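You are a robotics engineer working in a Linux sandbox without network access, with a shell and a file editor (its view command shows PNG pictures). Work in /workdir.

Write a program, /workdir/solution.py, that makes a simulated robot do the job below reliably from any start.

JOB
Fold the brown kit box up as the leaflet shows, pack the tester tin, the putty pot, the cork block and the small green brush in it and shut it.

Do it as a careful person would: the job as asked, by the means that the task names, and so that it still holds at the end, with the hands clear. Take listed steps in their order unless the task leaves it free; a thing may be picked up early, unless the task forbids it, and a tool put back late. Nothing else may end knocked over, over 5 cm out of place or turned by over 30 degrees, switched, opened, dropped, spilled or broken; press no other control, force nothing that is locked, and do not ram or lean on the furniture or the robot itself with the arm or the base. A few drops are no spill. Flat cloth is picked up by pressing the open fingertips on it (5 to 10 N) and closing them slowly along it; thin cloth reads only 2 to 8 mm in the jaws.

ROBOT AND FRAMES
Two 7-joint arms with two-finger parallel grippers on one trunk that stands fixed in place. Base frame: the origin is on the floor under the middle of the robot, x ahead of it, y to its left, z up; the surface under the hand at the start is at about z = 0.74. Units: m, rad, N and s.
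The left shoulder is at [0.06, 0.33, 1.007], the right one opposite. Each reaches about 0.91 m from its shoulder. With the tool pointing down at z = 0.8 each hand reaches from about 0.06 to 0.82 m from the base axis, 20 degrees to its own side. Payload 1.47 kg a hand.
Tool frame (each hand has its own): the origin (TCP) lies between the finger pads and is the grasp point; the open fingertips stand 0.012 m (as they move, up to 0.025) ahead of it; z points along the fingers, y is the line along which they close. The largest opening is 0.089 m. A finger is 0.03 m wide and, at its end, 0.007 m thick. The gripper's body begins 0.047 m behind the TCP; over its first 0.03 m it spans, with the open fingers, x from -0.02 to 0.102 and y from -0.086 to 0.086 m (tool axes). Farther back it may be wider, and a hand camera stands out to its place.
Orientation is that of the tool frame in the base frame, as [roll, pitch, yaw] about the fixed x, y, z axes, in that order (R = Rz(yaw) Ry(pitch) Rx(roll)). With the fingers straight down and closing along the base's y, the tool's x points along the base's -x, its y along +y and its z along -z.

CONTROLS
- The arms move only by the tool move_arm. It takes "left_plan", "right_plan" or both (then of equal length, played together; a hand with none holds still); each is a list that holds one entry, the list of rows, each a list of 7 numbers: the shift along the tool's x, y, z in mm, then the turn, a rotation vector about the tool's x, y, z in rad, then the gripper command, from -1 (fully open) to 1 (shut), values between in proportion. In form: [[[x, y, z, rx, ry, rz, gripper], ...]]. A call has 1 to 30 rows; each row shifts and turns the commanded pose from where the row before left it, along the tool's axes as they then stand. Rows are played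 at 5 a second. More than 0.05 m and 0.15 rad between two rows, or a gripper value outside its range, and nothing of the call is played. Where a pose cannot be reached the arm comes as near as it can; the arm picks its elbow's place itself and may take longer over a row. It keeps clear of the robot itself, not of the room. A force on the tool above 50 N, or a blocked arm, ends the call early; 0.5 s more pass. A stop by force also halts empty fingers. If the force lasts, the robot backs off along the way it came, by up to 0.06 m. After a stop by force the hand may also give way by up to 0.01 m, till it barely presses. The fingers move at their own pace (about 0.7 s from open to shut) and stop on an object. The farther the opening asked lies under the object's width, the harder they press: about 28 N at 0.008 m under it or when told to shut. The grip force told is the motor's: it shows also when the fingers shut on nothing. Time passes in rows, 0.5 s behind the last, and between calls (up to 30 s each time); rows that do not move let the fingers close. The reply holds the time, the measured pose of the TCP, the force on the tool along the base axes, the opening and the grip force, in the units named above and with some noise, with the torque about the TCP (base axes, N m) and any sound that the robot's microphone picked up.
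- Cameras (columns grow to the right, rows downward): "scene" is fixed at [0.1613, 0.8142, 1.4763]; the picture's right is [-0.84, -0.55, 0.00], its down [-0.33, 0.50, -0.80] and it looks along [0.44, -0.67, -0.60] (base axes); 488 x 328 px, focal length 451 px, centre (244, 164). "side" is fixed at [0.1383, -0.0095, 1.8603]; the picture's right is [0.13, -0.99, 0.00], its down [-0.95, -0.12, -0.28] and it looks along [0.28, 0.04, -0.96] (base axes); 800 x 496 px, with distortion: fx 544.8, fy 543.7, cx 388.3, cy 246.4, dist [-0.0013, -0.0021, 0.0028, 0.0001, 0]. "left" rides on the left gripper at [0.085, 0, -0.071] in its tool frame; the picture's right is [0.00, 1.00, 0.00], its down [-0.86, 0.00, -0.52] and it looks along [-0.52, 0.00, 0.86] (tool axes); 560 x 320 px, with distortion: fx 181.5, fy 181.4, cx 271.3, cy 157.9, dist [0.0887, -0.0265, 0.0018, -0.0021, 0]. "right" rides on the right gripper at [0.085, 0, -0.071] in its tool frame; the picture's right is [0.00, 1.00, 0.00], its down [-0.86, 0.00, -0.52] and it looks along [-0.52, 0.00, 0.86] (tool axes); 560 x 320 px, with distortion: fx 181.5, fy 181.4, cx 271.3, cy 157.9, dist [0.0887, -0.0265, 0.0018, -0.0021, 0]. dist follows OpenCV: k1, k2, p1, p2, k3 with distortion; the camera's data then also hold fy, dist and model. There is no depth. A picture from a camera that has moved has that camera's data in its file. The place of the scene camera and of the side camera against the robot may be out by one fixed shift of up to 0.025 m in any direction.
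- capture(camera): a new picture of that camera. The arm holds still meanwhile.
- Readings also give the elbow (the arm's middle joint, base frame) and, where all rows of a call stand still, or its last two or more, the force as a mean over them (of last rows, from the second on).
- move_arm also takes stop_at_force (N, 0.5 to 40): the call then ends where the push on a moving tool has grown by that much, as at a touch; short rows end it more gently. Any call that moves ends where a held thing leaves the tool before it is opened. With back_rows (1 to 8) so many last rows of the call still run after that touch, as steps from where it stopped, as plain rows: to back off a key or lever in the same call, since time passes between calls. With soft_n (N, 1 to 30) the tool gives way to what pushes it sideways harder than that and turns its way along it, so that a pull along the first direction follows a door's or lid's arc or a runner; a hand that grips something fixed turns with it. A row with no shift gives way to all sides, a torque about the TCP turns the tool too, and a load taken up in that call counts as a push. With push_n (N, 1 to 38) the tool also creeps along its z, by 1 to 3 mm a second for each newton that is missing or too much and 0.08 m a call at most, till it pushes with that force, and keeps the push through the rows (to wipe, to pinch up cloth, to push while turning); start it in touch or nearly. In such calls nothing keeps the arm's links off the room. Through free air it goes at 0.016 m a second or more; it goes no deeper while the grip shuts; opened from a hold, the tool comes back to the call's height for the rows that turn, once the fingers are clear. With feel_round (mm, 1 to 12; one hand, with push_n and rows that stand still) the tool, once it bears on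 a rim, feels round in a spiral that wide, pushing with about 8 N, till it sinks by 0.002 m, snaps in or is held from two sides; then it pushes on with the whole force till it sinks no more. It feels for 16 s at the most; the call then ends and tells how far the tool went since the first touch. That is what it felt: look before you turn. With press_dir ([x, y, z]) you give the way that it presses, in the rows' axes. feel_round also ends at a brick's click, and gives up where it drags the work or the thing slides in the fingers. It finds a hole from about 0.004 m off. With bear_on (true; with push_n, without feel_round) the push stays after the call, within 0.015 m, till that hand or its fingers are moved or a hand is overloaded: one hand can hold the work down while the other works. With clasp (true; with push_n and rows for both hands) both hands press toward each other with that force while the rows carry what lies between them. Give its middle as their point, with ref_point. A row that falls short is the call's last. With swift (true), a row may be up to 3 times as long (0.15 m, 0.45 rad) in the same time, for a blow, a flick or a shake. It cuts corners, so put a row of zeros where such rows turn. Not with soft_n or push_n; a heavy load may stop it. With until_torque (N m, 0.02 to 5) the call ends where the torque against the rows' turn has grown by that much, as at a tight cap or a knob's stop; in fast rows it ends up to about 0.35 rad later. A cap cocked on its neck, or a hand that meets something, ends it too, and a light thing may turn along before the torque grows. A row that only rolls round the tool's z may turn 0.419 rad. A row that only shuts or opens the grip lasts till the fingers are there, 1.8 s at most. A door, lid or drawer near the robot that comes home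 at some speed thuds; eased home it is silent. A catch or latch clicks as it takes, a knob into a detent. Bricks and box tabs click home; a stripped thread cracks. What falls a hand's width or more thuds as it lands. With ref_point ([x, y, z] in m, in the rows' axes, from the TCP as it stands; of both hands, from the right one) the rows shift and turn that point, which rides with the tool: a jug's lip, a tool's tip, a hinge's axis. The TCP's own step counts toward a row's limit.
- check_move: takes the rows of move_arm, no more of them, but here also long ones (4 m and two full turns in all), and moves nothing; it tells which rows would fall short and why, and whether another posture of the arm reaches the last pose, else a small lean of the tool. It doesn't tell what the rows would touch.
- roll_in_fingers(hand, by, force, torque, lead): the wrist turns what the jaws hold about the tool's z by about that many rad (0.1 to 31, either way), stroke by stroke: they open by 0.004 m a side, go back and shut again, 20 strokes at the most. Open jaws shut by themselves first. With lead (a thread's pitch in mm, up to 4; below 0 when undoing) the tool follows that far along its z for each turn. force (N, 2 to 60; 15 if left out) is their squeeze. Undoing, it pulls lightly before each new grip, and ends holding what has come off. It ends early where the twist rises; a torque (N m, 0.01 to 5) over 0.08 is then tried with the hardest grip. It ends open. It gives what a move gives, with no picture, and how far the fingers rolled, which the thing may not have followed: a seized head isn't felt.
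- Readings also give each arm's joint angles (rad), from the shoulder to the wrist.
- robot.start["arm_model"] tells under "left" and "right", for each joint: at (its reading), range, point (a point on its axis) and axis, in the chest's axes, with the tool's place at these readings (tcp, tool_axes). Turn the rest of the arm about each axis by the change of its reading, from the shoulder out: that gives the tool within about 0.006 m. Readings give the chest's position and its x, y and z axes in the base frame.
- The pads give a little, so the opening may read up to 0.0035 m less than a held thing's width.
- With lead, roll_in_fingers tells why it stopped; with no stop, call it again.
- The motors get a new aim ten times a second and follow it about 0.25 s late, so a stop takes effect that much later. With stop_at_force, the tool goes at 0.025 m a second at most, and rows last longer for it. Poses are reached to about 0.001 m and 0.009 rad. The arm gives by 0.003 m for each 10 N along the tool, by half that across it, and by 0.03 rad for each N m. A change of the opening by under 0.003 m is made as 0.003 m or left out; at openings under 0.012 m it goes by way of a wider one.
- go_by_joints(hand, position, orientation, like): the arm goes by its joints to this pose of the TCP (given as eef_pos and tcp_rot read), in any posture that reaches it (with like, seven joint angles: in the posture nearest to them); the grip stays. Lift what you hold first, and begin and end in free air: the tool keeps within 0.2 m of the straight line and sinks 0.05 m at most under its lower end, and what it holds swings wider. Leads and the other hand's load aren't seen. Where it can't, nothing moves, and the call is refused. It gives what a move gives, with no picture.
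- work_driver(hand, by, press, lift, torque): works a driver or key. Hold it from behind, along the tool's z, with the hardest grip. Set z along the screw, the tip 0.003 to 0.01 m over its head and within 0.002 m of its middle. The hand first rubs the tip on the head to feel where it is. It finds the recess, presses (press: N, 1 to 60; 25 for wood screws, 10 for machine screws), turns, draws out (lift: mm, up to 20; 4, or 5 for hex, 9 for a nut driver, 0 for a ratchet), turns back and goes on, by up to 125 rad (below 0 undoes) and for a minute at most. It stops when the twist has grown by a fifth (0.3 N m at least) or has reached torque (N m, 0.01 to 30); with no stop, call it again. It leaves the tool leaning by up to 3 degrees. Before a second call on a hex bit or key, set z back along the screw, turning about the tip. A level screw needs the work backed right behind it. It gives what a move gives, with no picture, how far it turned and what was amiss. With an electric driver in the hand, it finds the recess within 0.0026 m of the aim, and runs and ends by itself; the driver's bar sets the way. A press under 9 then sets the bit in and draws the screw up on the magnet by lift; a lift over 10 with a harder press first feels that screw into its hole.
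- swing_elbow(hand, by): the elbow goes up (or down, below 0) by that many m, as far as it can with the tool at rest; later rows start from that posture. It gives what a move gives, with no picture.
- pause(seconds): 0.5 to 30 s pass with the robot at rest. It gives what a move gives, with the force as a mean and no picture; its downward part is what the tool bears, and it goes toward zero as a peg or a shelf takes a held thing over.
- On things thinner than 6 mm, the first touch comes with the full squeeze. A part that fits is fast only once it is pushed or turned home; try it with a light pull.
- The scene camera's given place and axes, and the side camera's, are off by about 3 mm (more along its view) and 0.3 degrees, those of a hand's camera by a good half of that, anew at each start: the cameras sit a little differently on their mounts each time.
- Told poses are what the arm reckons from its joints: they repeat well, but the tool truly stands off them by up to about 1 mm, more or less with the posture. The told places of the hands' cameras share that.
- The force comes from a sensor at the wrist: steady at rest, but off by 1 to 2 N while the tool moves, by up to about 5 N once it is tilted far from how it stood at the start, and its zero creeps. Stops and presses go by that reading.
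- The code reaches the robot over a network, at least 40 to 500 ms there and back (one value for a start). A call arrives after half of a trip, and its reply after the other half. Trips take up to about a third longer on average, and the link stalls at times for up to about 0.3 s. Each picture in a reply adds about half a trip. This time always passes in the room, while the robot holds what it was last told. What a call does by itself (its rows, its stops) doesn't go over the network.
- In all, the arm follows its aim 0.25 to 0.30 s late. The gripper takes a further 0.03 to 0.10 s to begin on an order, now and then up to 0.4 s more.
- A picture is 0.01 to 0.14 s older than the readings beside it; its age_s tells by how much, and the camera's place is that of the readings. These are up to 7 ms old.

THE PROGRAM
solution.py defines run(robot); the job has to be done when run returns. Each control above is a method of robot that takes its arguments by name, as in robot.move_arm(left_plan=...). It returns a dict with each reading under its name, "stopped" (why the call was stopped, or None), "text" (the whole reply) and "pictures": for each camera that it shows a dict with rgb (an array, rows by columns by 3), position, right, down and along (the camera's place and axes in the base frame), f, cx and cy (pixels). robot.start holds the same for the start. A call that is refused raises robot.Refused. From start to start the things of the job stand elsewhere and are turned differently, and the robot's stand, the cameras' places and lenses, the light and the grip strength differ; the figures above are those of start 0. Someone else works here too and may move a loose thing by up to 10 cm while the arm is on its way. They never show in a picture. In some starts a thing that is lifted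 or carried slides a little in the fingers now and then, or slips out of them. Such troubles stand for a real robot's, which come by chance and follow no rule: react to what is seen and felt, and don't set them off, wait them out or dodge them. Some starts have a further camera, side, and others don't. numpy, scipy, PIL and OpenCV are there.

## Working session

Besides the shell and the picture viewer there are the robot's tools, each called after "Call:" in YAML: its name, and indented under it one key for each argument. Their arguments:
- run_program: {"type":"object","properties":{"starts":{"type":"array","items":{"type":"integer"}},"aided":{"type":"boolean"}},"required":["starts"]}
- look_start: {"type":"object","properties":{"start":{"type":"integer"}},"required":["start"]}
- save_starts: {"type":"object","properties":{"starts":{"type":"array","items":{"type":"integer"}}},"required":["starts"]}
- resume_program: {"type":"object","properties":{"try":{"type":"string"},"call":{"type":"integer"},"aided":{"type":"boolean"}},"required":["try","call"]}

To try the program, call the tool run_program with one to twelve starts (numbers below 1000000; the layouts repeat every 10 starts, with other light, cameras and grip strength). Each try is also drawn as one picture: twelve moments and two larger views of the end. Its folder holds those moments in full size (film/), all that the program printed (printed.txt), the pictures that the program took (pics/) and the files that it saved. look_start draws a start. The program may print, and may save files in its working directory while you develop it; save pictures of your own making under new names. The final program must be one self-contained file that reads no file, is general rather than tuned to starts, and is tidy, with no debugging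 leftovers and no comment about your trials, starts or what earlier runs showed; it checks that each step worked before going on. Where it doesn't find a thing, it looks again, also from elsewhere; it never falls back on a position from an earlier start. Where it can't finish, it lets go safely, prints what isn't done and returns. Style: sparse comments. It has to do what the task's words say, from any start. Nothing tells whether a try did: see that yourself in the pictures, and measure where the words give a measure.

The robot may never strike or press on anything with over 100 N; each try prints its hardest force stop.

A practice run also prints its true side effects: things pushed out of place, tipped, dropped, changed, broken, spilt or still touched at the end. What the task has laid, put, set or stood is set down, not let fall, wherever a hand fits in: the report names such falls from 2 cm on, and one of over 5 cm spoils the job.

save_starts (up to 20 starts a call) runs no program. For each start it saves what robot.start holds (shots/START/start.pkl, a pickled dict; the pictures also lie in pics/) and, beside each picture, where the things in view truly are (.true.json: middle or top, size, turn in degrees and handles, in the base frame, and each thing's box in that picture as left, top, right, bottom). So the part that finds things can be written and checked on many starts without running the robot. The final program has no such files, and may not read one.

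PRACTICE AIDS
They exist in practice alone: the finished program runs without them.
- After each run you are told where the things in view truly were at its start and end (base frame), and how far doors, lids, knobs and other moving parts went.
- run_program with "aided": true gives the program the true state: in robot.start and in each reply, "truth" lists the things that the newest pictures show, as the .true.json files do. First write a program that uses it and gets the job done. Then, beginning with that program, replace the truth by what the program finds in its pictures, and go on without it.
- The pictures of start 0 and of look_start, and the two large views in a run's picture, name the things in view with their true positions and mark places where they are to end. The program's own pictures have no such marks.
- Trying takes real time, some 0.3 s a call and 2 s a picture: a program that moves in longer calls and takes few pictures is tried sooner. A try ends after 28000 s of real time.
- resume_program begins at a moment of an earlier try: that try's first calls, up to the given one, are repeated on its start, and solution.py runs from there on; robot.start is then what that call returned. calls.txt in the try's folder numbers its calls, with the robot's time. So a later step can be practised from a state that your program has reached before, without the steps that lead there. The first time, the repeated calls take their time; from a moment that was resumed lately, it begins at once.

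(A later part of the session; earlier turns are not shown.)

View /workdir/tmp/m1.png

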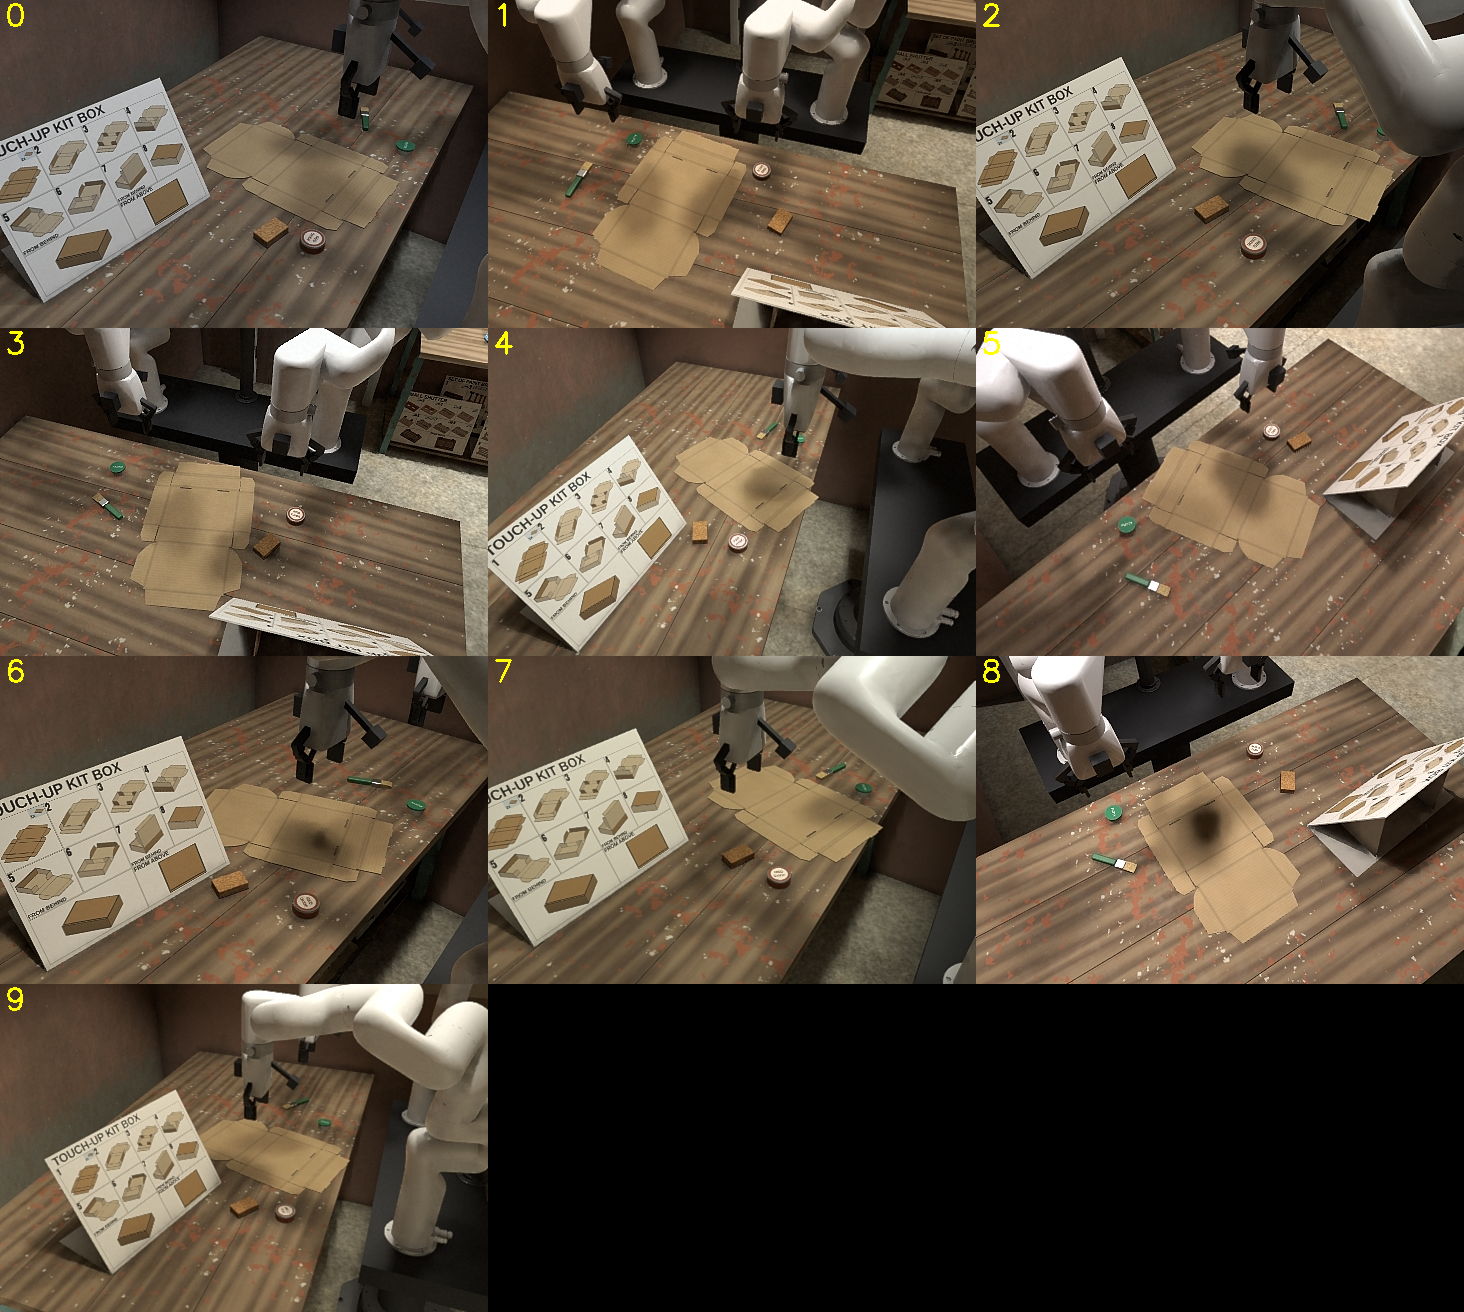

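View /workdir/tmp/m2.png

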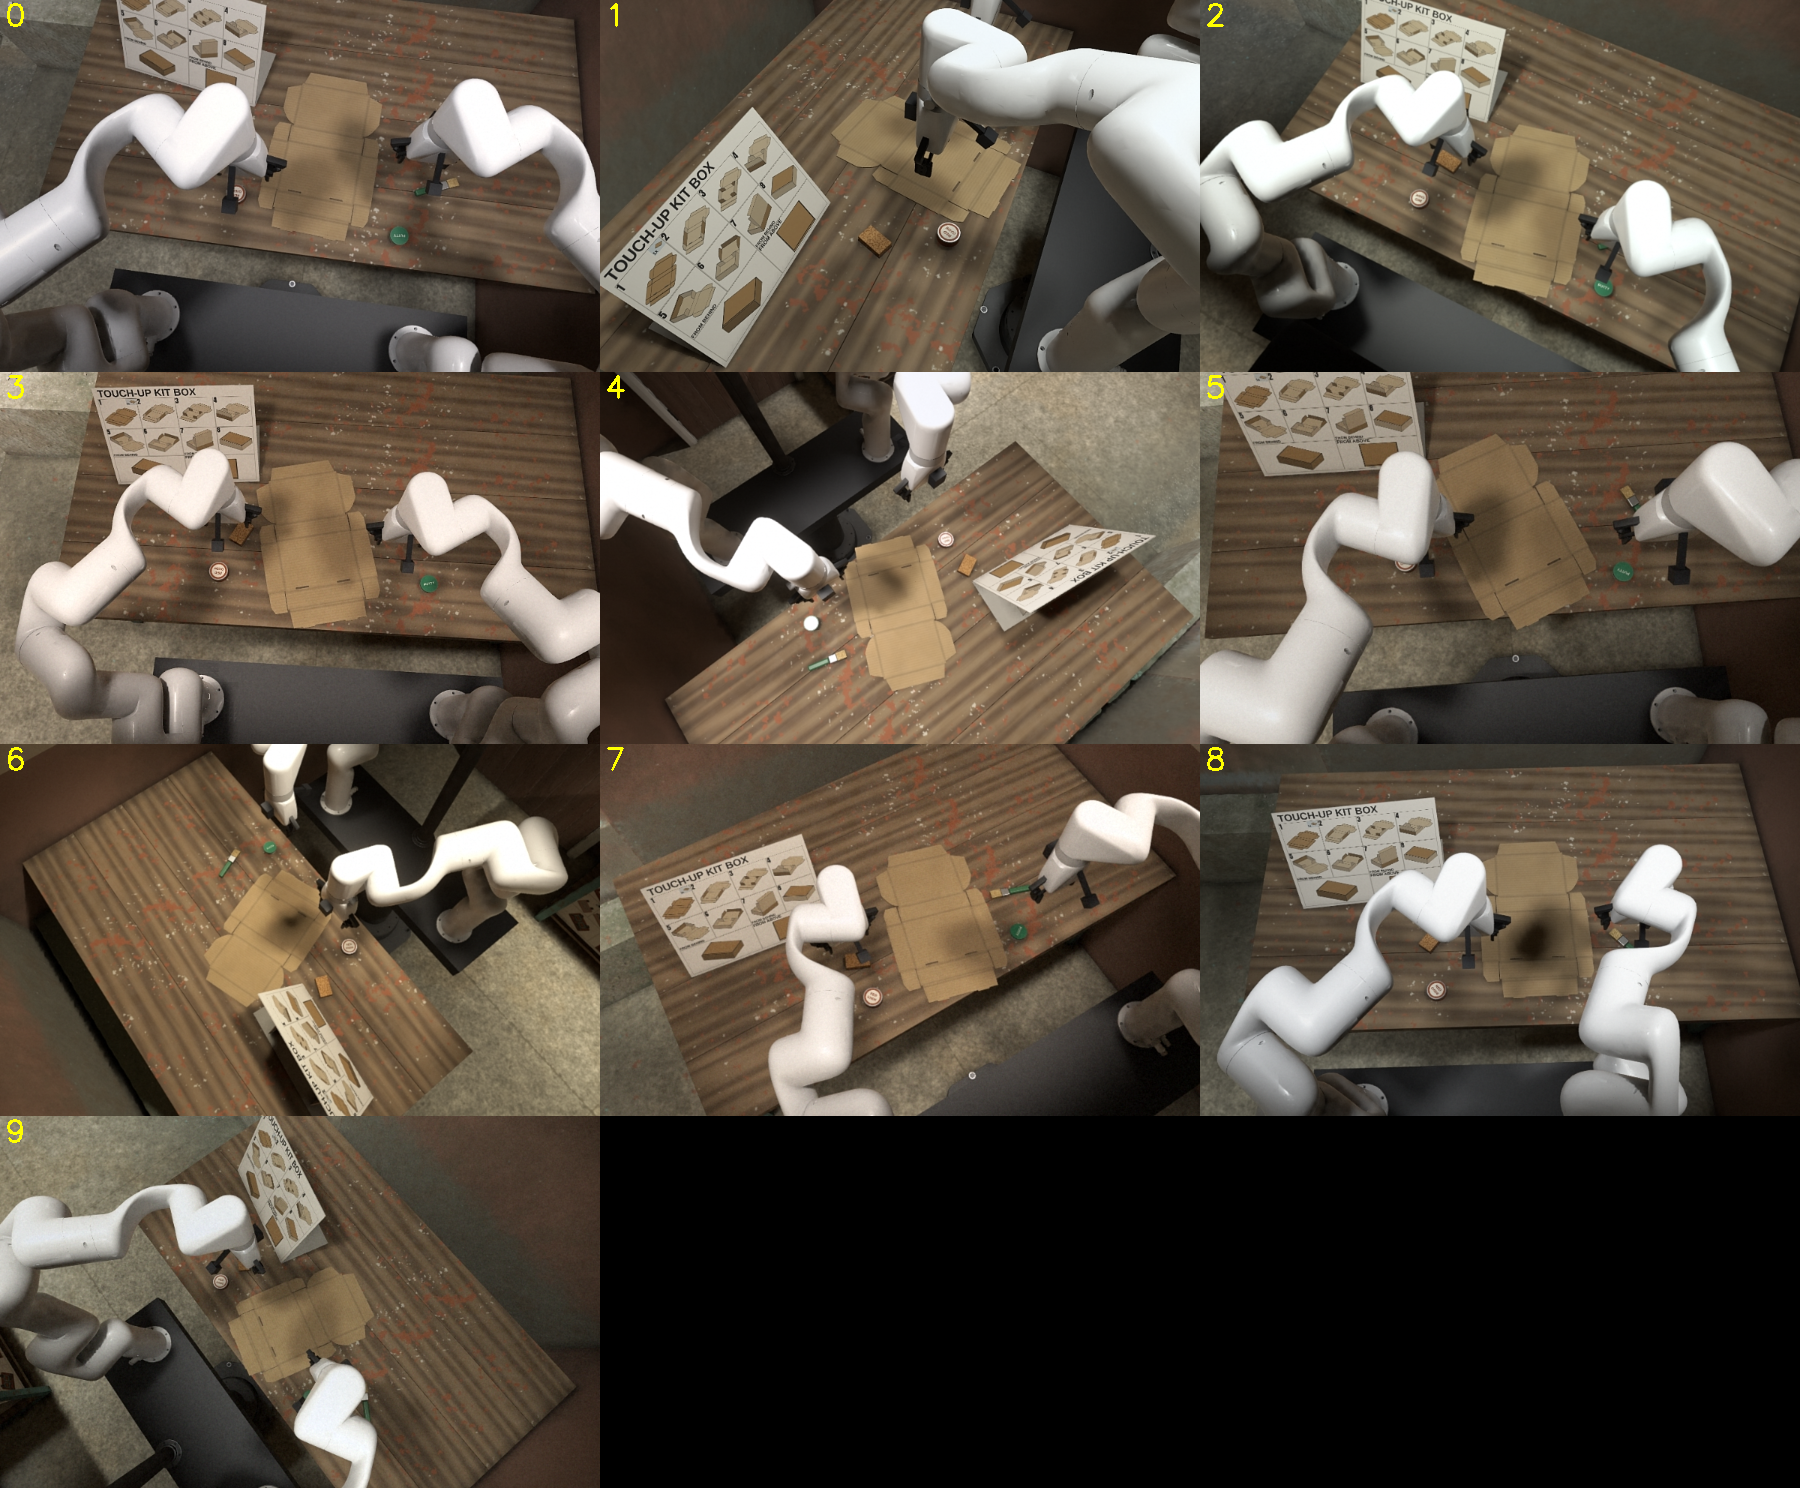

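```bash
cd /workdir; python3 -c "
import pickle, cv2, numpy as np, json
d=pickle.load(open('shots/1/start.pkl','rb'))
im=d['pictures']['side']['rgb'][...,::-1].copy()
src=np.float32([[-30,290],[205,143],[307,273],[167,487]])
src=np.float32([[-40,390],[205,143],[307,273],[167,487]])
H=cv2.getPerspectiveTransform(src,np.float32([[0,0],[1400,0],[1400,1000],[0,1000]]))
cv2.imwrite('tmp/l1.png',cv2.warpPerspective(im,H,(1400,1000),flags=cv2.INTER_CUBIC))
for s in range(20):
    d=pickle.load(open(f'shots/{s}/start.pkl','rb'))
    print(s,list(d['pictures']))
T={}
import glob
for s in range(10):
  for c in ['scene','side','left','right']:
    for t in json.load(open(f'shots/{s}/pics/000_{c}.true.json'))['things']:
        T.setdefault(t['name'],[]).append((s,t))
for n,v in T.items(): print(n,len(v),v[0])
"
```

```text
0 ['scene', 'right', 'left', 'side']
1 ['scene', 'right', 'left', 'side']
2 ['scene', 'right', 'left', 'side']
3 ['scene', 'right', 'left', 'side']
4 ['scene', 'right', 'left', 'side']
5 ['scene', 'right', 'left', 'side']
6 ['scene', 'right', 'left', 'side']
7 ['scene', 'right', 'left', 'side']
8 ['scene', 'right', 'left', 'side']
9 ['scene', 'right', 'left', 'side']
10 ['scene', 'right', 'left', 'side']
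11 ['scene', 'right', 'left', 'side']
12 ['scene', 'right', 'left', 'side']
13 ['scene', 'right', 'left', 'side']
14 ['scene', 'right', 'left', 'side']
15 ['scene', 'right', 'left', 'side']
16 ['scene', 'right', 'left', 'side']
17 ['scene', 'right', 'left', 'side']
18 ['scene', 'right', 'left', 'side']
19 ['scene', 'right', 'left', 'side']
brown kit box 40 (0, {'name': 'brown kit box', 'centre': [0.499, -0.045, 0.741], 'size': [0.213, 0.153, 0.003], 'yaw': -94.0, 'tilt': 0, 'foot_top_z': [0.74, 0.743], 'box': [268, 146, 362, 211]})
tester tin 40 (0, {'name': 'tester tin', 'centre': [0.402, 0.176, 0.751], 'size': [0.054, 0.054, 0.023], 'yaw': 90.0, 'tilt': 0, 'foot_top_z': [0.74, 0.763], 'box': [299, 229, 326, 255]})
brown kit box inside 40 (0, {'name': 'brown kit box inside', 'top': [0.5, -0.045, 0.743], 'size': [0.186, 0.116], 'yaw': -94.0})
putty pot 40 (0, {'name': 'putty pot', 'centre': [0.344, -0.274, 0.751], 'size': [0.049, 0.049, 0.022], 'yaw': 96.0, 'tilt': 0, 'foot_top_z': [0.74, 0.762], 'box': [396, 140, 415, 156]})
cork block 40 (0, {'name': 'cork block', 'centre': [0.491, 0.198, 0.75], 'size': [0.069, 0.043, 0.02], 'yaw': 76.0, 'tilt': 0, 'foot_top_z': [0.74, 0.76], 'box': [253, 217, 289, 249]})
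small green brush 40 (0, {'name': 'small green brush', 'centre': [0.494, -0.371, 0.748], 'size': [0.126, 0.025, 0.016], 'yaw': -67.0, 'tilt': 0, 'foot_top_z': [0.74, 0.756], 'box': [360, 107, 369, 131]})
brown kit box right side 40 (0, {'name': 'brown kit box right side', 'centre': [0.489, -0.176, 0.741], 'moves': 'turns', 'axis': [-1.0, 0.07, 0.0], 'pivot': [0.491, -0.152, 0.741], 'now': 0.0, 'shut_open': [90.0, 0.0], 'box': [312, 139, 370, 166]})
brown kit box right front ear 40 (0, {'name': 'brown kit box right front ear', 'centre': [0.387, -0.168, 0.741], 'handles': [[0.364, -0.163, 0.741]], 'moves': 'turns', 'axis': [0.07, 1.0, 0.0], 'pivot': [0.416, -0.171, 0.741], 'now': -0.0, 'shut_open': [90.0, 0.0], 'box': [362, 158, 389, 174]})
brown kit box right back ear 28 (0, {'name': 'brown kit box right back ear', 'centre': [0.589, -0.183, 0.741], 'handles': [[0.611, -0.181, 0.741]], 'moves': 'turns', 'axis': [-0.07, -1.0, 0.0], 'pivot': [0.562, -0.182, 0.741], 'now': 0.0, 'shut_open': [90.0, 0.0], 'box': [296, 134, 320, 146]})
brown kit box left front ear 40 (0, {'name': 'brown kit box left front ear', 'centre': [0.406, 0.093, 0.741], 'handles': [[0.383, 0.085, 0.741]], 'moves': 'turns', 'axis': [0.07, 1.0, 0.0], 'pivot': [0.435, 0.091, 0.741], 'now': -0.0, 'shut_open': [90.0, 0.0], 'box': [311, 211, 343, 231]})
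brown kit box right lid wing 20 (0, {'name': 'brown kit box right lid wing', 'centre': [0.69, -0.18, 0.741], 'handles': [[0.7, -0.195, 0.741]], 'moves': 'turns', 'axis': [-1.0, 0.07, 0.0], 'pivot': [0.688, -0.161, 0.741], 'now': 0.0, 'shut_open': [90.0, 0.0], 'box': [257, 122, 295, 140]})
brown kit box front wall 40 (0, {'name': 'brown kit box front wall', 'centre': [0.398, -0.038, 0.741], 'moves': 'turns', 'axis': [0.07, 1.0, 0.0], 'pivot': [0.422, -0.04, 0.741], 'now': -0.0, 'shut_open': [90.0, 0.0], 'box': [322, 166, 381, 220]})
brown kit box back wall 32 (0, {'name': 'brown kit box back wall', 'centre': [0.6, -0.053, 0.741], 'moves': 'turns', 'axis': [-0.07, -1.0, 0.0], 'pivot': [0.575, -0.051, 0.741], 'now': -0.0, 'shut_open': [90.0, 0.0], 'box': [252, 140, 311, 186]})
brown kit box wall top 40 (0, {'name': 'brown kit box wall top', 'centre': [0.37, -0.036, 0.741], 'moves': 'turns', 'axis': [0.07, 1.0, 0.0], 'pivot': [0.373, -0.036, 0.741], 'now': -0.0, 'shut_open': [90.0, 0.0], 'box': [342, 174, 382, 220]})
brown kit box left side 36 (0, {'name': 'brown kit box left side', 'centre': [0.508, 0.086, 0.741], 'moves': 'turns', 'axis': [1.0, -0.07, 0.0], 'pivot': [0.506, 0.061, 0.741], 'now': 0.0, 'shut_open': [90.0, 0.0], 'box': [257, 186, 321, 222]})
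brown kit box inner wall 24 (0, {'name': 'brown kit box inner wall', 'centre': [0.343, -0.034, 0.741], 'handles': [[0.326, -0.033, 0.741]], 'moves': 'turns', 'axis': [0.07, 1.0, 0.0], 'pivot': [0.367, -0.036, 0.741], 'now': -0.0, 'shut_open': [90.0, 0.0], 'box': [344, 175, 399, 229]})
brown kit box left back ear 28 (1, {'name': 'brown kit box left back ear', 'centre': [0.583, 0.07, 0.741], 'handles': [[0.602, 0.057, 0.741]], 'moves': 'turns', 'axis': [-0.14, -0.99, 0.0], 'pivot': [0.556, 0.074, 0.741], 'now': 0.0, 'shut_open': [90.0, 0.0], 'box': [208, 216, 232, 238]})
brown kit box left lid wing 20 (2, {'name': 'brown kit box left lid wing', 'centre': [0.604, 0.107, 0.741], 'handles': [[0.612, 0.124, 0.741]], 'moves': 'turns', 'axis': [0.98, 0.21, 0.0], 'pivot': [0.605, 0.089, 0.741], 'now': 0.0, 'shut_open': [90.0, 0.0], 'box': [223, 157, 270, 178]})
brown kit box lid 8 (4, {'name': 'brown kit box lid', 'centre': [0.717, -0.042, 0.741], 'moves': 'turns', 'axis': [-0.41, -0.91, 0.0], 'pivot': [0.651, -0.013, 0.741], 'now': 0.0, 'shut_open': [90.0, 0.0], 'box': [191, 111, 260, 155]})
box leaflet 4 (7, {'name': 'box leaflet', 'centre': [0.862, 0.454, 0.873], 'size': [0.42, 0.193, 0.265], 'yaw': -97.0, 'tilt': 0, 'foot_top_z': [0.74, 1.005], 'box': [0, 72, 200, 292]})
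```

View /workdir/tmp/l1.png

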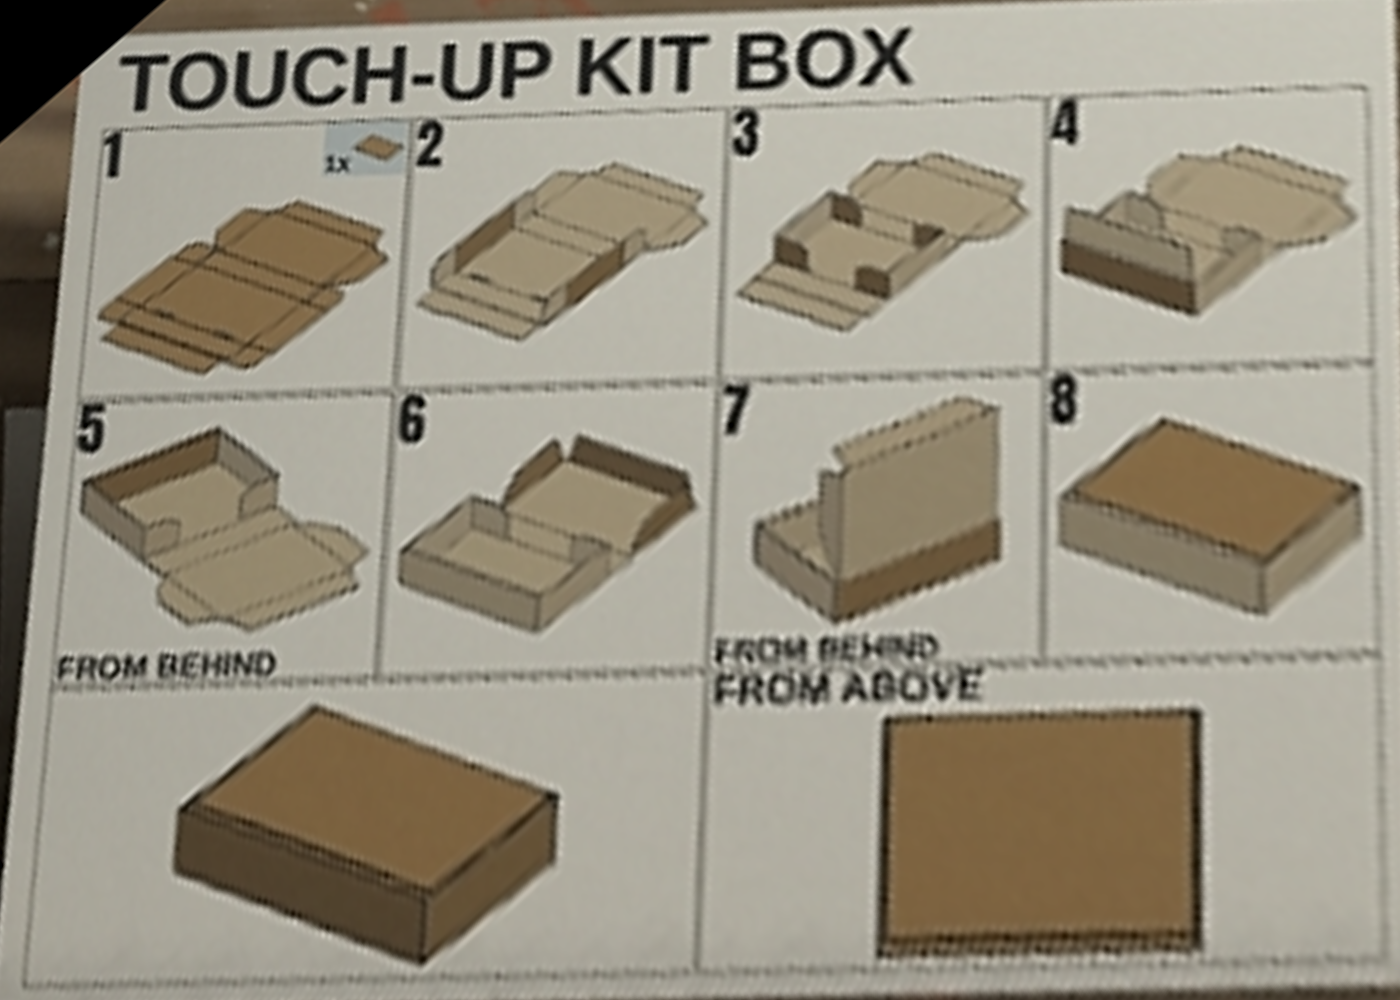

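```bash
cd /workdir; mkdir -p dev; cat > dev/lib0.py <<'EOF'
import numpy as np, cv2, time
from scipy.spatial.transform import Rotation as Rot, Slerp
np.set_printoptions(precision=4, suppress=True, linewidth=170)
A = np.array

def unit(v):
    v = A(v, float)
    return v / np.linalg.norm(v)

def frame(z, y):
    z = unit(z); y = A(y, float); y = unit(y - z * (y @ z))
    return np.column_stack([np.cross(y, z), y, z])

def frame_x(z, x):
    z = unit(z); x = A(x, float); x = unit(x - z * (x @ z))
    return np.column_stack([x, np.cross(z, x), z])

def rot(axis, deg):
    return Rot.from_rotvec(unit(axis) * np.radians(deg)).as_matrix()

class Bot:
    def __init__(s, robot):
        s.r = robot
        s.last = robot.start
        s.grip = {}
        s.cmd = {}
        for h in ('left', 'right'):
            s.cmd[h] = s.pose(h)
            w = s.last[h + '_grip_width']
            s.grip[h] = 1.0 if s.last[h + '_grip_force'] > 5 else float(np.clip(1 - 2 * w / 0.0888, -1, 1))
    def pose(s, h):
        return A(s.last[h + '_eef_pos'], float), Rot.from_euler('xyz', s.last[h + '_tcp_rot']).as_matrix()
    def force(s, h):
        return A(s.last[h + '_wrist_force'])
    def take(s, rep):
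        s.last = {**s.last, **rep}
        return rep
    def rows(s, h, poses):
        p, R = s.cmd[h]
        out = []
        for q, Q, g in poses:
            out.append([*(R.T @ (q - p) * 1000), *Rot.from_matrix(R.T @ Q).as_rotvec(), g])
            p, R = q, Q
        return [[float(x) for x in r] for r in out]
    def path(s, h, ways, step=0.045, turn=0.14):
        p, R = s.cmd[h]; g = s.grip[h]
        out = []
        for w in ways:
            q = p if w[0] is None else A(w[0], float)
            Q = R if len(w) < 2 or w[1] is None else w[1]
            g = g if len(w) < 3 or w[2] is None else w[2]
            rv = Rot.from_matrix(R.T @ Q).as_rotvec()
            n = max(1, int(np.ceil(max(np.linalg.norm(q - p) / step, np.linalg.norm(rv) / turn))))
            for i in range(1, n + 1):
                out.append((p + (q - p) * i / n, R @ Rot.from_rotvec(rv * i / n).as_matrix(), g))
            p, R = q, Q
        return out
    def play(s, paths, **kw):
        n = max(len(v) for v in paths.values())
        paths = {h: v + [v[-1]] * (n - len(v)) for h, v in paths.items()}
        for i in range(0, n, 30):
            args = {h + '_plan': [s.rows(h, v[i:i + 30])] for h, v in paths.items()}
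            rep = s.take(s.r.move_arm(**args, **kw))
            for h, v in paths.items():
                q, Q, g = v[i:i + 30][-1]
                s.cmd[h] = (q, Q); s.grip[h] = g
                if rep['stopped'] or 'push_n' in kw or 'soft_n' in kw:
                    s.cmd[h] = s.pose(h)
            if rep['stopped']:
                print('  stopped:', rep['stopped'])
                break
        return rep
    def go(s, h, *ways, step=0.045, turn=0.14, **kw):
        return s.play({h: s.path(h, ways, step, turn)}, **kw)
    def go2(s, lw, rw, step=0.045, turn=0.14, **kw):
        return s.play({'left': s.path('left', lw, step, turn), 'right': s.path('right', rw, step, turn)}, **kw)
    def snap(s, c):
        rep = s.take(s.r.capture(camera=c))
        return rep['pictures'][c]
    def say(s, tag='', hands=('left', 'right')):
        for h in hands:
            p, R = s.pose(h)
            print(tag, h[0], 't=%.1f' % s.last['t'], p, 'err', (p - s.cmd[h][0]) * 1000,
                  'F', s.force(h), 'w', s.last[h + '_grip_width'], s.last[h + '_grip_force'])
EOF
cat > dev/e1.py <<'EOF'
def run(robot):
    b = Bot(robot)
    D = frame([0,0,-1],[0,1,0])
    rep = b.go('left', ([0.40,0.30,1.05], D))
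    print(rep['text']); print(list(rep), list(rep['pictures']))
    print(rep.get('truth'))
    # camera straight down over the blank
    C = rot([0,1,0], 31) @ D
    def camat(c, R): return A(c) - R @ A([0.085,0,-0.071])
    b.go('right', (camat([0.45,-0.045,0.93], C), C)); b.say(); b.snap('right')
    b.go('right', (camat([0.55,-0.045,0.93], C), C)); b.say(); b.snap('right')
    b.go('right', (camat([0.70,-0.055,0.93], C), C)); b.say(); b.snap('right')
    b.go('right', (camat([0.37,-0.04,0.89], C), C)); b.say(); rep=b.r.capture(camera='right'); print(rep['text']); print(rep.get('truth'))
    b.go('right', ([0.45,-0.3,1.0], D))
    # leaflet
    L = rot([0,1,0], -25) @ D
    b.go('left', (camat([0.55,0.30,1.0], L), L)); b.say(); b.snap('left')
    b.go('left', (camat([0.60,0.22,1.0], L), L)); b.say(); b.snap('left')
    b.go('left', (camat([0.60,0.38,1.0], L), L)); b.say(); b.snap('left')
    b.go('left', ([0.45,0.3,1.0], D))
    b.snap('side'); b.snap('scene')
EOF
cat dev/lib0.py dev/e1.py > solution.py
```

```text
(no output)
```

Call:
run_program:
  starts: [0]
  aided: true

```text
start 0: the program ran to its end; ended at 22 s after 19 calls; force stops 0; side effects: none; picture: runs/002_start0/film.png
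truly, at the start (base frame, m): brown kit box middle [0.499, -0.045, 0.741], turned -94.0 degrees; tester tin middle [0.402, 0.176, 0.751], turned 90.0 degrees; brown kit box inside top [0.5, -0.045, 0.743], turned -94.0 degrees; putty pot middle [0.344, -0.274, 0.751], turned 96.0 degrees; cork block middle [0.491, 0.198, 0.75], turned 76.0 degrees; small green brush middle [0.494, -0.371, 0.748], turned -67.0 degrees; brown kit box right side middle [0.489, -0.176, 0.741], turned to 0.0 degrees (shut 90.0, open 0.0); brown kit box right front ear middle [0.387, -0.168, 0.741], turned to -0.0 degrees (shut 90.0, open 0.0); brown kit box right back ear middle [0.589, -0.183, 0.741], turned to 0.0 degrees (shut 90.0, open 0.0); brown kit box left front ear middle [0.406, 0.093, 0.741], turned to -0.0 degrees (shut 90.0, open 0.0); brown kit box right lid wing middle [0.69, -0.18, 0.741], turned to 0.0 degrees (shut 90.0, open 0.0); brown kit box front wall middle [0.398, -0.038, 0.741], turned to -0.0 degrees (shut 90.0, open 0.0); brown kit box back wall middle [0.6, -0.053, 0.741], turned to -0.0 degrees (shut 90.0, open 0.0); brown kit box wall top middle [0.37, -0.036, 0.741], turned to -0.0 degrees (shut 90.0, open 0.0); brown kit box left side middle [0.508, 0.086, 0.741], turned to 0.0 degrees (shut 90.0, open 0.0); brown kit box inner wall middle [0.343, -0.034, 0.741], turned to -0.0 degrees (shut 90.0, open 0.0)
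truly, at the end (base frame, m): brown kit box middle [0.499, -0.045, 0.741], turned -94.0 degrees; tester tin middle [0.402, 0.176, 0.751], turned 90.0 degrees; brown kit box inside top [0.5, -0.045, 0.743], turned -94.0 degrees; putty pot middle [0.344, -0.274, 0.751], turned 96.0 degrees; cork block middle [0.491, 0.198, 0.75], turned 76.0 degrees; small green brush middle [0.494, -0.371, 0.748], turned -67.0 degrees; brown kit box right front ear middle [0.387, -0.168, 0.741], turned to -0.0 degrees (shut 90.0, open 0.0); brown kit box left front ear middle [0.406, 0.093, 0.741], turned to -0.0 degrees (shut 90.0, open 0.0); brown kit box left side middle [0.508, 0.086, 0.741], turned to 0.0 degrees (shut 90.0, open 0.0); brown kit box right side middle [0.489, -0.176, 0.741], turned to 0.0 degrees (shut 90.0, open 0.0); brown kit box inner wall middle [0.343, -0.034, 0.741], turned to -0.0 degrees (shut 90.0, open 0.0); brown kit box wall top middle [0.37, -0.036, 0.741], turned to -0.0 degrees (shut 90.0, open 0.0); brown kit box left back ear middle [0.609, 0.078, 0.741], turned to 0.0 degrees (shut 90.0, open 0.0); brown kit box front wall middle [0.398, -0.038, 0.741], turned to -0.0 degrees (shut 90.0, open 0.0); box leaflet middle [0.81, 0.357, 0.873], turned -101.0 degrees; brown kit box right back ear middle [0.589, -0.183, 0.741], turned to 0.0 degrees (shut 90.0, open 0.0)
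truly, parts that move: brown kit box right side turns from 90 (shut) to 0 (open) degrees: 0 at the start, 0 to 0 on the way, 0 at the end; brown kit box right front ear turns from 90 (shut) to 0 (open) degrees: -0 at the start, -0 to -0 on the way, -0 at the end; brown kit box right back ear turns from 90 (shut) to 0 (open) degrees: 0 at the start, 0 to 0 on the way, 0 at the end; brown kit box left front ear turns from 90 (shut) to 0 (open) degrees: -0 at the start, -0 to -0 on the way, -0 at the end; brown kit box right lid wing turns from 90 (shut) to 0 (open) degrees: 0 at the start, 0 to 0 on the way, 0 at the end; brown kit box front wall turns from 90 (shut) to 0 (open) degrees: -0 at the start, -0 to -0 on the way, -0 at the end; brown kit box back wall turns from 90 (shut) to 0 (open) degrees: -0 at the start, -0 to -0 on the way, -0 at the end; brown kit box wall top turns from 90 (shut) to 0 (open) degrees: -0 at the start, -0 to -0 on the way, -0 at the end
, 1.0, 0.0], 'pivot': [0.367, -0.036, 0.741], 'now': -0.0, 'shut_open': [90.0, 0.0]}, {'name': 'brown kit box wall top', 'centre': [0.37, -0.036, 0.741], 'moves': 'turns', 'axis': [0.07, 1.0, 0.0], 'pivot': [0.373, -0.036, 0.741], 'now': -0.0, 'shut_open': [90.0, 0.0]}, {'name': 'brown kit box front wall', 'centre': [0.398, -0.038, 0.741], 'moves': 'turns', 'axis': [0.07, 1.0, 0.0], 'pivot': [0.422, -0.04, 0.741], 'now': -0.0, 'shut_open': [90.0, 0.0]}, {'name': 'brown kit box right front ear', 'centre': [0.387, -0.168, 0.741], 'handles': [[0.364, -0.163, 0.741]], 'moves': 'turns', 'axis': [0.07, 1.0, 0.0], 'pivot': [0.416, -0.171, 0.741], 'now': -0.0, 'shut_open': [90.0, 0.0]}, {'name': 'brown kit box left front ear', 'centre': [0.406, 0.093, 0.741], 'handles': [[0.383, 0.085, 0.741]], 'moves': 'turns',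 'axis': [0.07, 1.0, 0.0], 'pivot': [0.435, 0.091, 0.741], 'now': -0.0, 'shut_open': [90.0, 0.0]}, {'name': 'brown kit box right side', 'centre': [0.489, -0.176, 0.741], 'moves': 'turns', 'axis': [-1.0, 0.07, 0.0], 'pivot': [0.491, -0.152, 0.741], 'now': 0.0, 'shut_open': [90.0, 0.0]}, {'name': 'brown kit box left side', 'centre': [0.508, 0.086, 0.741], 'moves': 'turns', 'axis': [1.0, -0.07, 0.0], 'pivot': [0.506, 0.061, 0.741], 'now': 0.0, 'shut_open': [90.0, 0.0]}, {'name': 'brown kit box back wall', 'centre': [0.6, -0.053, 0.741], 'moves': 'turns', 'axis': [-0.07, -1.0, 0.0], 'pivot': [0.575, -0.051, 0.741], 'now': -0.0, 'shut_open': [90.0, 0.0]}, {'name': 'brown kit box right back ear', 'centre': [0.589, -0.183, 0.741], 'handles': [[0.611, -0.181, 0.741]], 'moves': 'turns', 'axis': [-0.07, -1.0, 0.0], 'pivot': [0.562, -0.182, 0.741], 'now': 0.0, 'shut_open': [90.0, 0.0]}, {'name': 'brown kit box left back ear', 'centre': [0.609, 0.078, 0.741], 'handles': [[0.629, 0.067, 0.741]], 'moves': 'turns', 'axis': [-0.07, -1.0, 0.0], 'pivot': [0.581, 0.081, 0.741], 'now': 0.0, 'shut_open': [90.0, 0.0]}]
 l t=15.2 [0.6561 0.3    0.9726] err [-0.9421  0.      1.0253] F [ 0.1 -0.6  0.8] w 0.0888 0.1
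 r t=15.2 [ 0.2719 -0.2905  0.9987] err [-178.1    9.5   -1.3] F [-0.3  0.   0. ] w 0.0888 0.0
 l t=16.7 [0.7061 0.2205 0.9717] err [-0.9421  0.5     0.1253] F [ 0.3 -0.2  0.8] w 0.0888 0.1
 r t=16.7 [ 0.2719 -0.2906  0.9986] err [-178.1    9.4   -1.4] F [-0.1  0.   0. ] w 0.0888 0.0
 l t=19.3 [0.7068 0.3797 0.9728] err [-0.2421 -0.3     1.2253] F [ 0.  -0.5  0.8] w 0.0888 0.0
 r t=19.3 [ 0.2719 -0.2905  0.9987] err [-178.1    9.5   -1.3] F [-0.3  0.  -0.1] w 0.0888 0.1
```

```bash
cd /workdir; ls -R runs/002_start0 | head -50; cat runs/002_start0/calls.txt; cut -c1-300 runs/002_start0/printed.txt
```

```text
runs/002_start0:
calls.txt
film
film.png
pics
printed.txt
solution.py

runs/002_start0/film:
00_0s.png
01_0s.png
02_5s.png
03_5s.png
04_12s.png
05_12s.png
06_19s.png
07_19s.png
08_22s.png
09_22s.png
10_22s.png
11_22s.png

runs/002_start0/pics:
000_left.json
000_left.png
000_right.json
000_right.png
000_scene.json
000_scene.png
000_side.json
000_side.png
003_right.json
003_right.png
006_right.json
006_right.png
008_right.json
008_right.png
010_right.json
010_right.png
014_left.json
014_left.png
016_left.json
016_left.png
019_left.json
019_left.png
021_side.json
021_side.png
022_scene.json
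022_scene.png
1 1.7 s move_arm
2 3.8 s move_arm
3 3.9 s capture
4 5.5 s move_arm
5 5.6 s capture
6 6.6 s move_arm
7 6.8 s capture
8 9.3 s move_arm
9 9.4 s capture
10 11.9 s move_arm
11 15.2 s move_arm
12 15.3 s capture
13 16.7 s move_arm
14 16.9 s capture
15 19.3 s move_arm
16 19.4 s capture
17 21.7 s move_arm
18 21.9 s capture
19 22.1 s capture
t: 1.7
left_eef_pos: [0.3996, 0.3001, 1.0499]
left_tcp_rot: [-3.14, -0.002, -3.142]
left_wrist_force: [0.1, -0.2, 0.0]
left_moment: [0.04, 0.01, 0.0]
left_grip_width: 0.0888
left_grip_force: 0.0
left_joint angles: [0.869, -0.595, -0.593, 2.236, -0.321, 1.426, -2.733]
left_elbow: [-0.0009, 0.4472, 1.274]
right_eef_pos: [0.4751, -0.2568, 0.9994]
right_tcp_rot: [3.141, 0.0, -3.142]
right_wrist_force: [0.1, 0.0, 0.0]
right_moment: [-0.02, 0.02, 0.0]
right_grip_width: 0.0888
right_grip_force: 0.0
right_joint angles: [1.588, -0.604, -1.162, 2.107, -0.565, 1.342, -2.496]
right_elbow: [0.1111, -0.4793, 1.2601]
left joints allow a turn about the tool's z of: [1.396, -6.283]
chest position: [-0.0, -0.0, 1.007]
chest axes: [[1.0, 0.0001, 0.0], [-0.0001, 1.0, 0.0], [0.0, 0.0, 1.0]]
['stopped', 'text', 't', 'left_eef_pos', 'left_tcp_rot', 'left_wrist_force', 'left_moment', 'left_grip_width', 'left_grip_force', 'left_joint angles', 'left_elbow', 'right_eef_pos', 'right_tcp_rot', 'right_wrist_force', 'right_moment', 'right_grip_width', 'right_grip_force', 'right_joint angles', 'r
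[{'name': 'brown kit box', 'centre': [0.499, -0.045, 0.741], 'size': [0.213, 0.153, 0.003], 'yaw': -94.0, 'tilt': 0, 'foot_top_z': [0.74, 0.743]}, {'name': 'tester tin', 'centre': [0.402, 0.176, 0.751], 'size': [0.054, 0.054, 0.023], 'yaw': 90.0, 'tilt': 0, 'foot_top_z': [0.74, 0.763]}, {'name': 'br
 l t=3.8 [0.3996 0.3002 1.05  ] err [-0.4  0.2  0. ] F [0.  0.1 0.2] w 0.0888 0.0
 r t=3.8 [ 0.4871 -0.0452  0.8249] err [ 0.8085 -0.2    -0.4629] F [1.2 0.4 0.5] w 0.0888 0.1
 l t=5.5 [0.3999 0.2998 1.0499] err [-0.1 -0.2 -0.1] F [ 0.1 -0.1  0.2] w 0.0888 0.0
 r t=5.5 [ 0.5585 -0.0455  0.8245] err [-27.7915  -0.5     -0.8629] F [0.7 0.3 0.4] w 0.0888 0.0
 l t=6.6 [0.3999 0.2999 1.0499] err [-0.1 -0.1 -0.1] F [-0.1  0.   0. ] w 0.0888 0.1
 r t=6.6 [ 0.5592 -0.046   0.825 ] err [-177.0915    9.       -0.3629] F [0.7 0.3 0.6] w 0.0888 0.1
 l t=9.3 [0.3999 0.2999 1.0499] err [-0.1 -0.1 -0.1] F [0.  0.1 0.1] w 0.0888 0.1
 r t=9.3 [ 0.2289 -0.0305  0.7845] err [-177.3915    9.5      -0.8629] F [0.6 0.  0.1] w 0.0888 0.2
taken
[{'name': 'brown kit box', 'centre': [0.499, -0.045, 0.741], 'size': [0.213, 0.153, 0.003], 'yaw': -94.0, 'tilt': 0, 'foot_top_z': [0.74, 0.743]}, {'name': 'tester tin', 'centre': [0.402, 0.176, 0.751], 'size': [0.054, 0.054, 0.023], 'yaw': 90.0, 'tilt': 0, 'foot_top_z': [0.74, 0.763]}, {'name': 'br
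 l t=15.2 [0.6561 0.3    0.9726] err [-0.9421  0.      1.0253] F [ 0.1 -0.6  0.8] w 0.0888 0.1
 r t=15.2 [ 0.2719 -0.2905  0.9987] err [-178.1    9.5   -1.3] F [-0.3  0.   0. ] w 0.0888 0.0
 l t=16.7 [0.7061 0.2205 0.9717] err [-0.9421  0.5     0.1253] F [ 0.3 -0.2  0.8] w 0.0888 0.1
 r t=16.7 [ 0.2719 -0.2906  0.9986] err [-178.1    9.4   -1.4] F [-0.1  0.   0. ] w 0.0888 0.0
 l t=19.3 [0.7068 0.3797 0.9728] err [-0.2421 -0.3     1.2253] F [ 0.  -0.5  0.8] w 0.0888 0.0
 r t=19.3 [ 0.2719 -0.2905  0.9987] err [-178.1    9.5   -1.3] F [-0.3  0.  -0.1] w 0.0888 0.1
```

View /workdir/runs/002_start0/film.png

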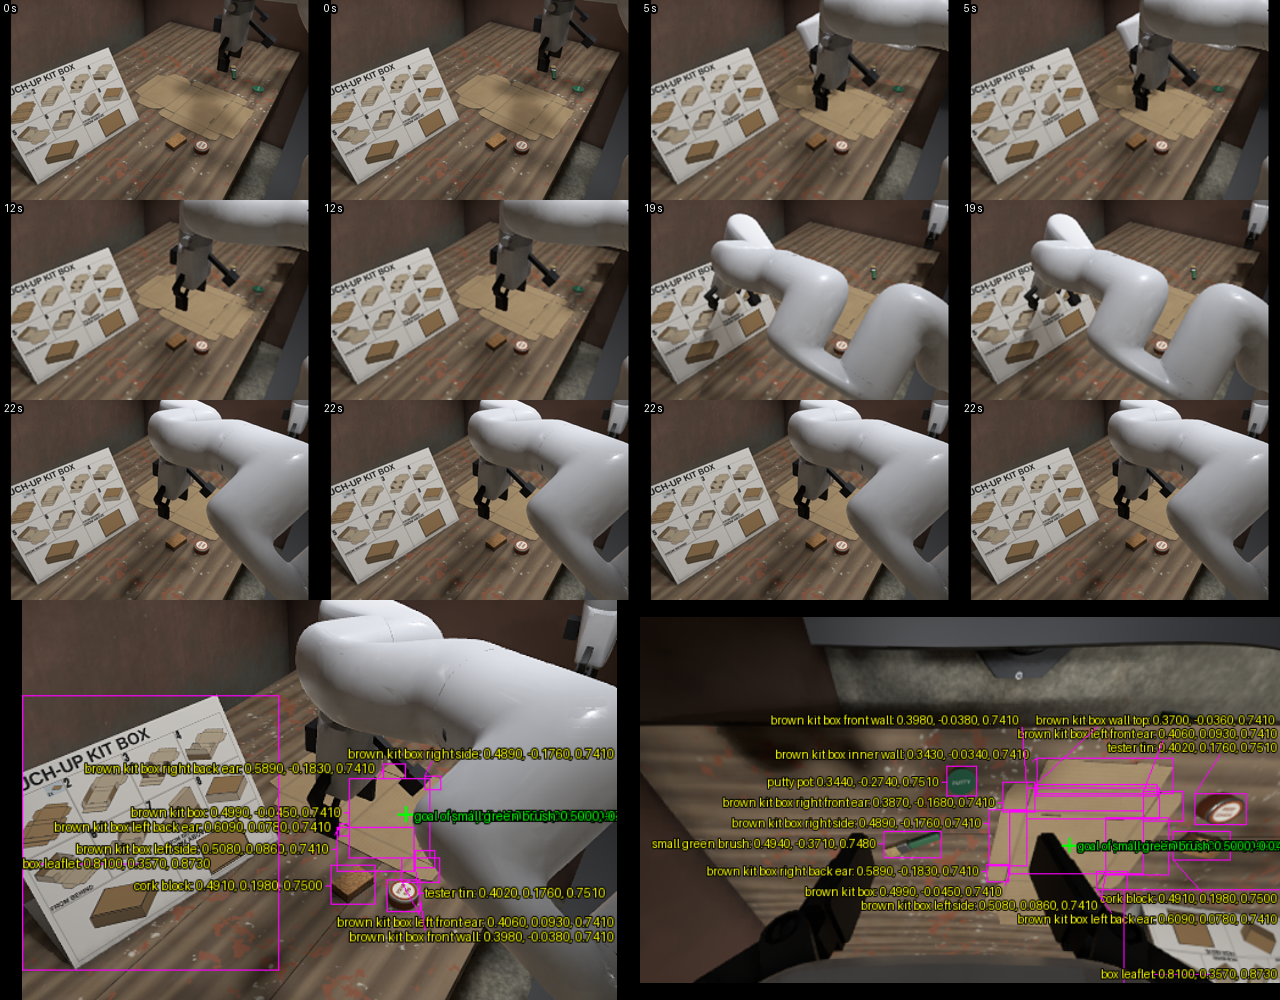

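```bash
cd /workdir/runs/002_start0/pics; python3 -c "
import cv2, numpy as np
r=lambda n,k=2: cv2.resize(cv2.imread(n),None,fx=k,fy=k,interpolation=cv2.INTER_CUBIC)
cv2.imwrite('/workdir/tmp/a.png',np.vstack([r('003_right.png',2.5),r('006_right.png',2.5)]))
cv2.imwrite('/workdir/tmp/b.png',np.vstack([r('016_left.png',2.5),r('019_left.png',2.5)]))
"
```

```text
(no output)
```

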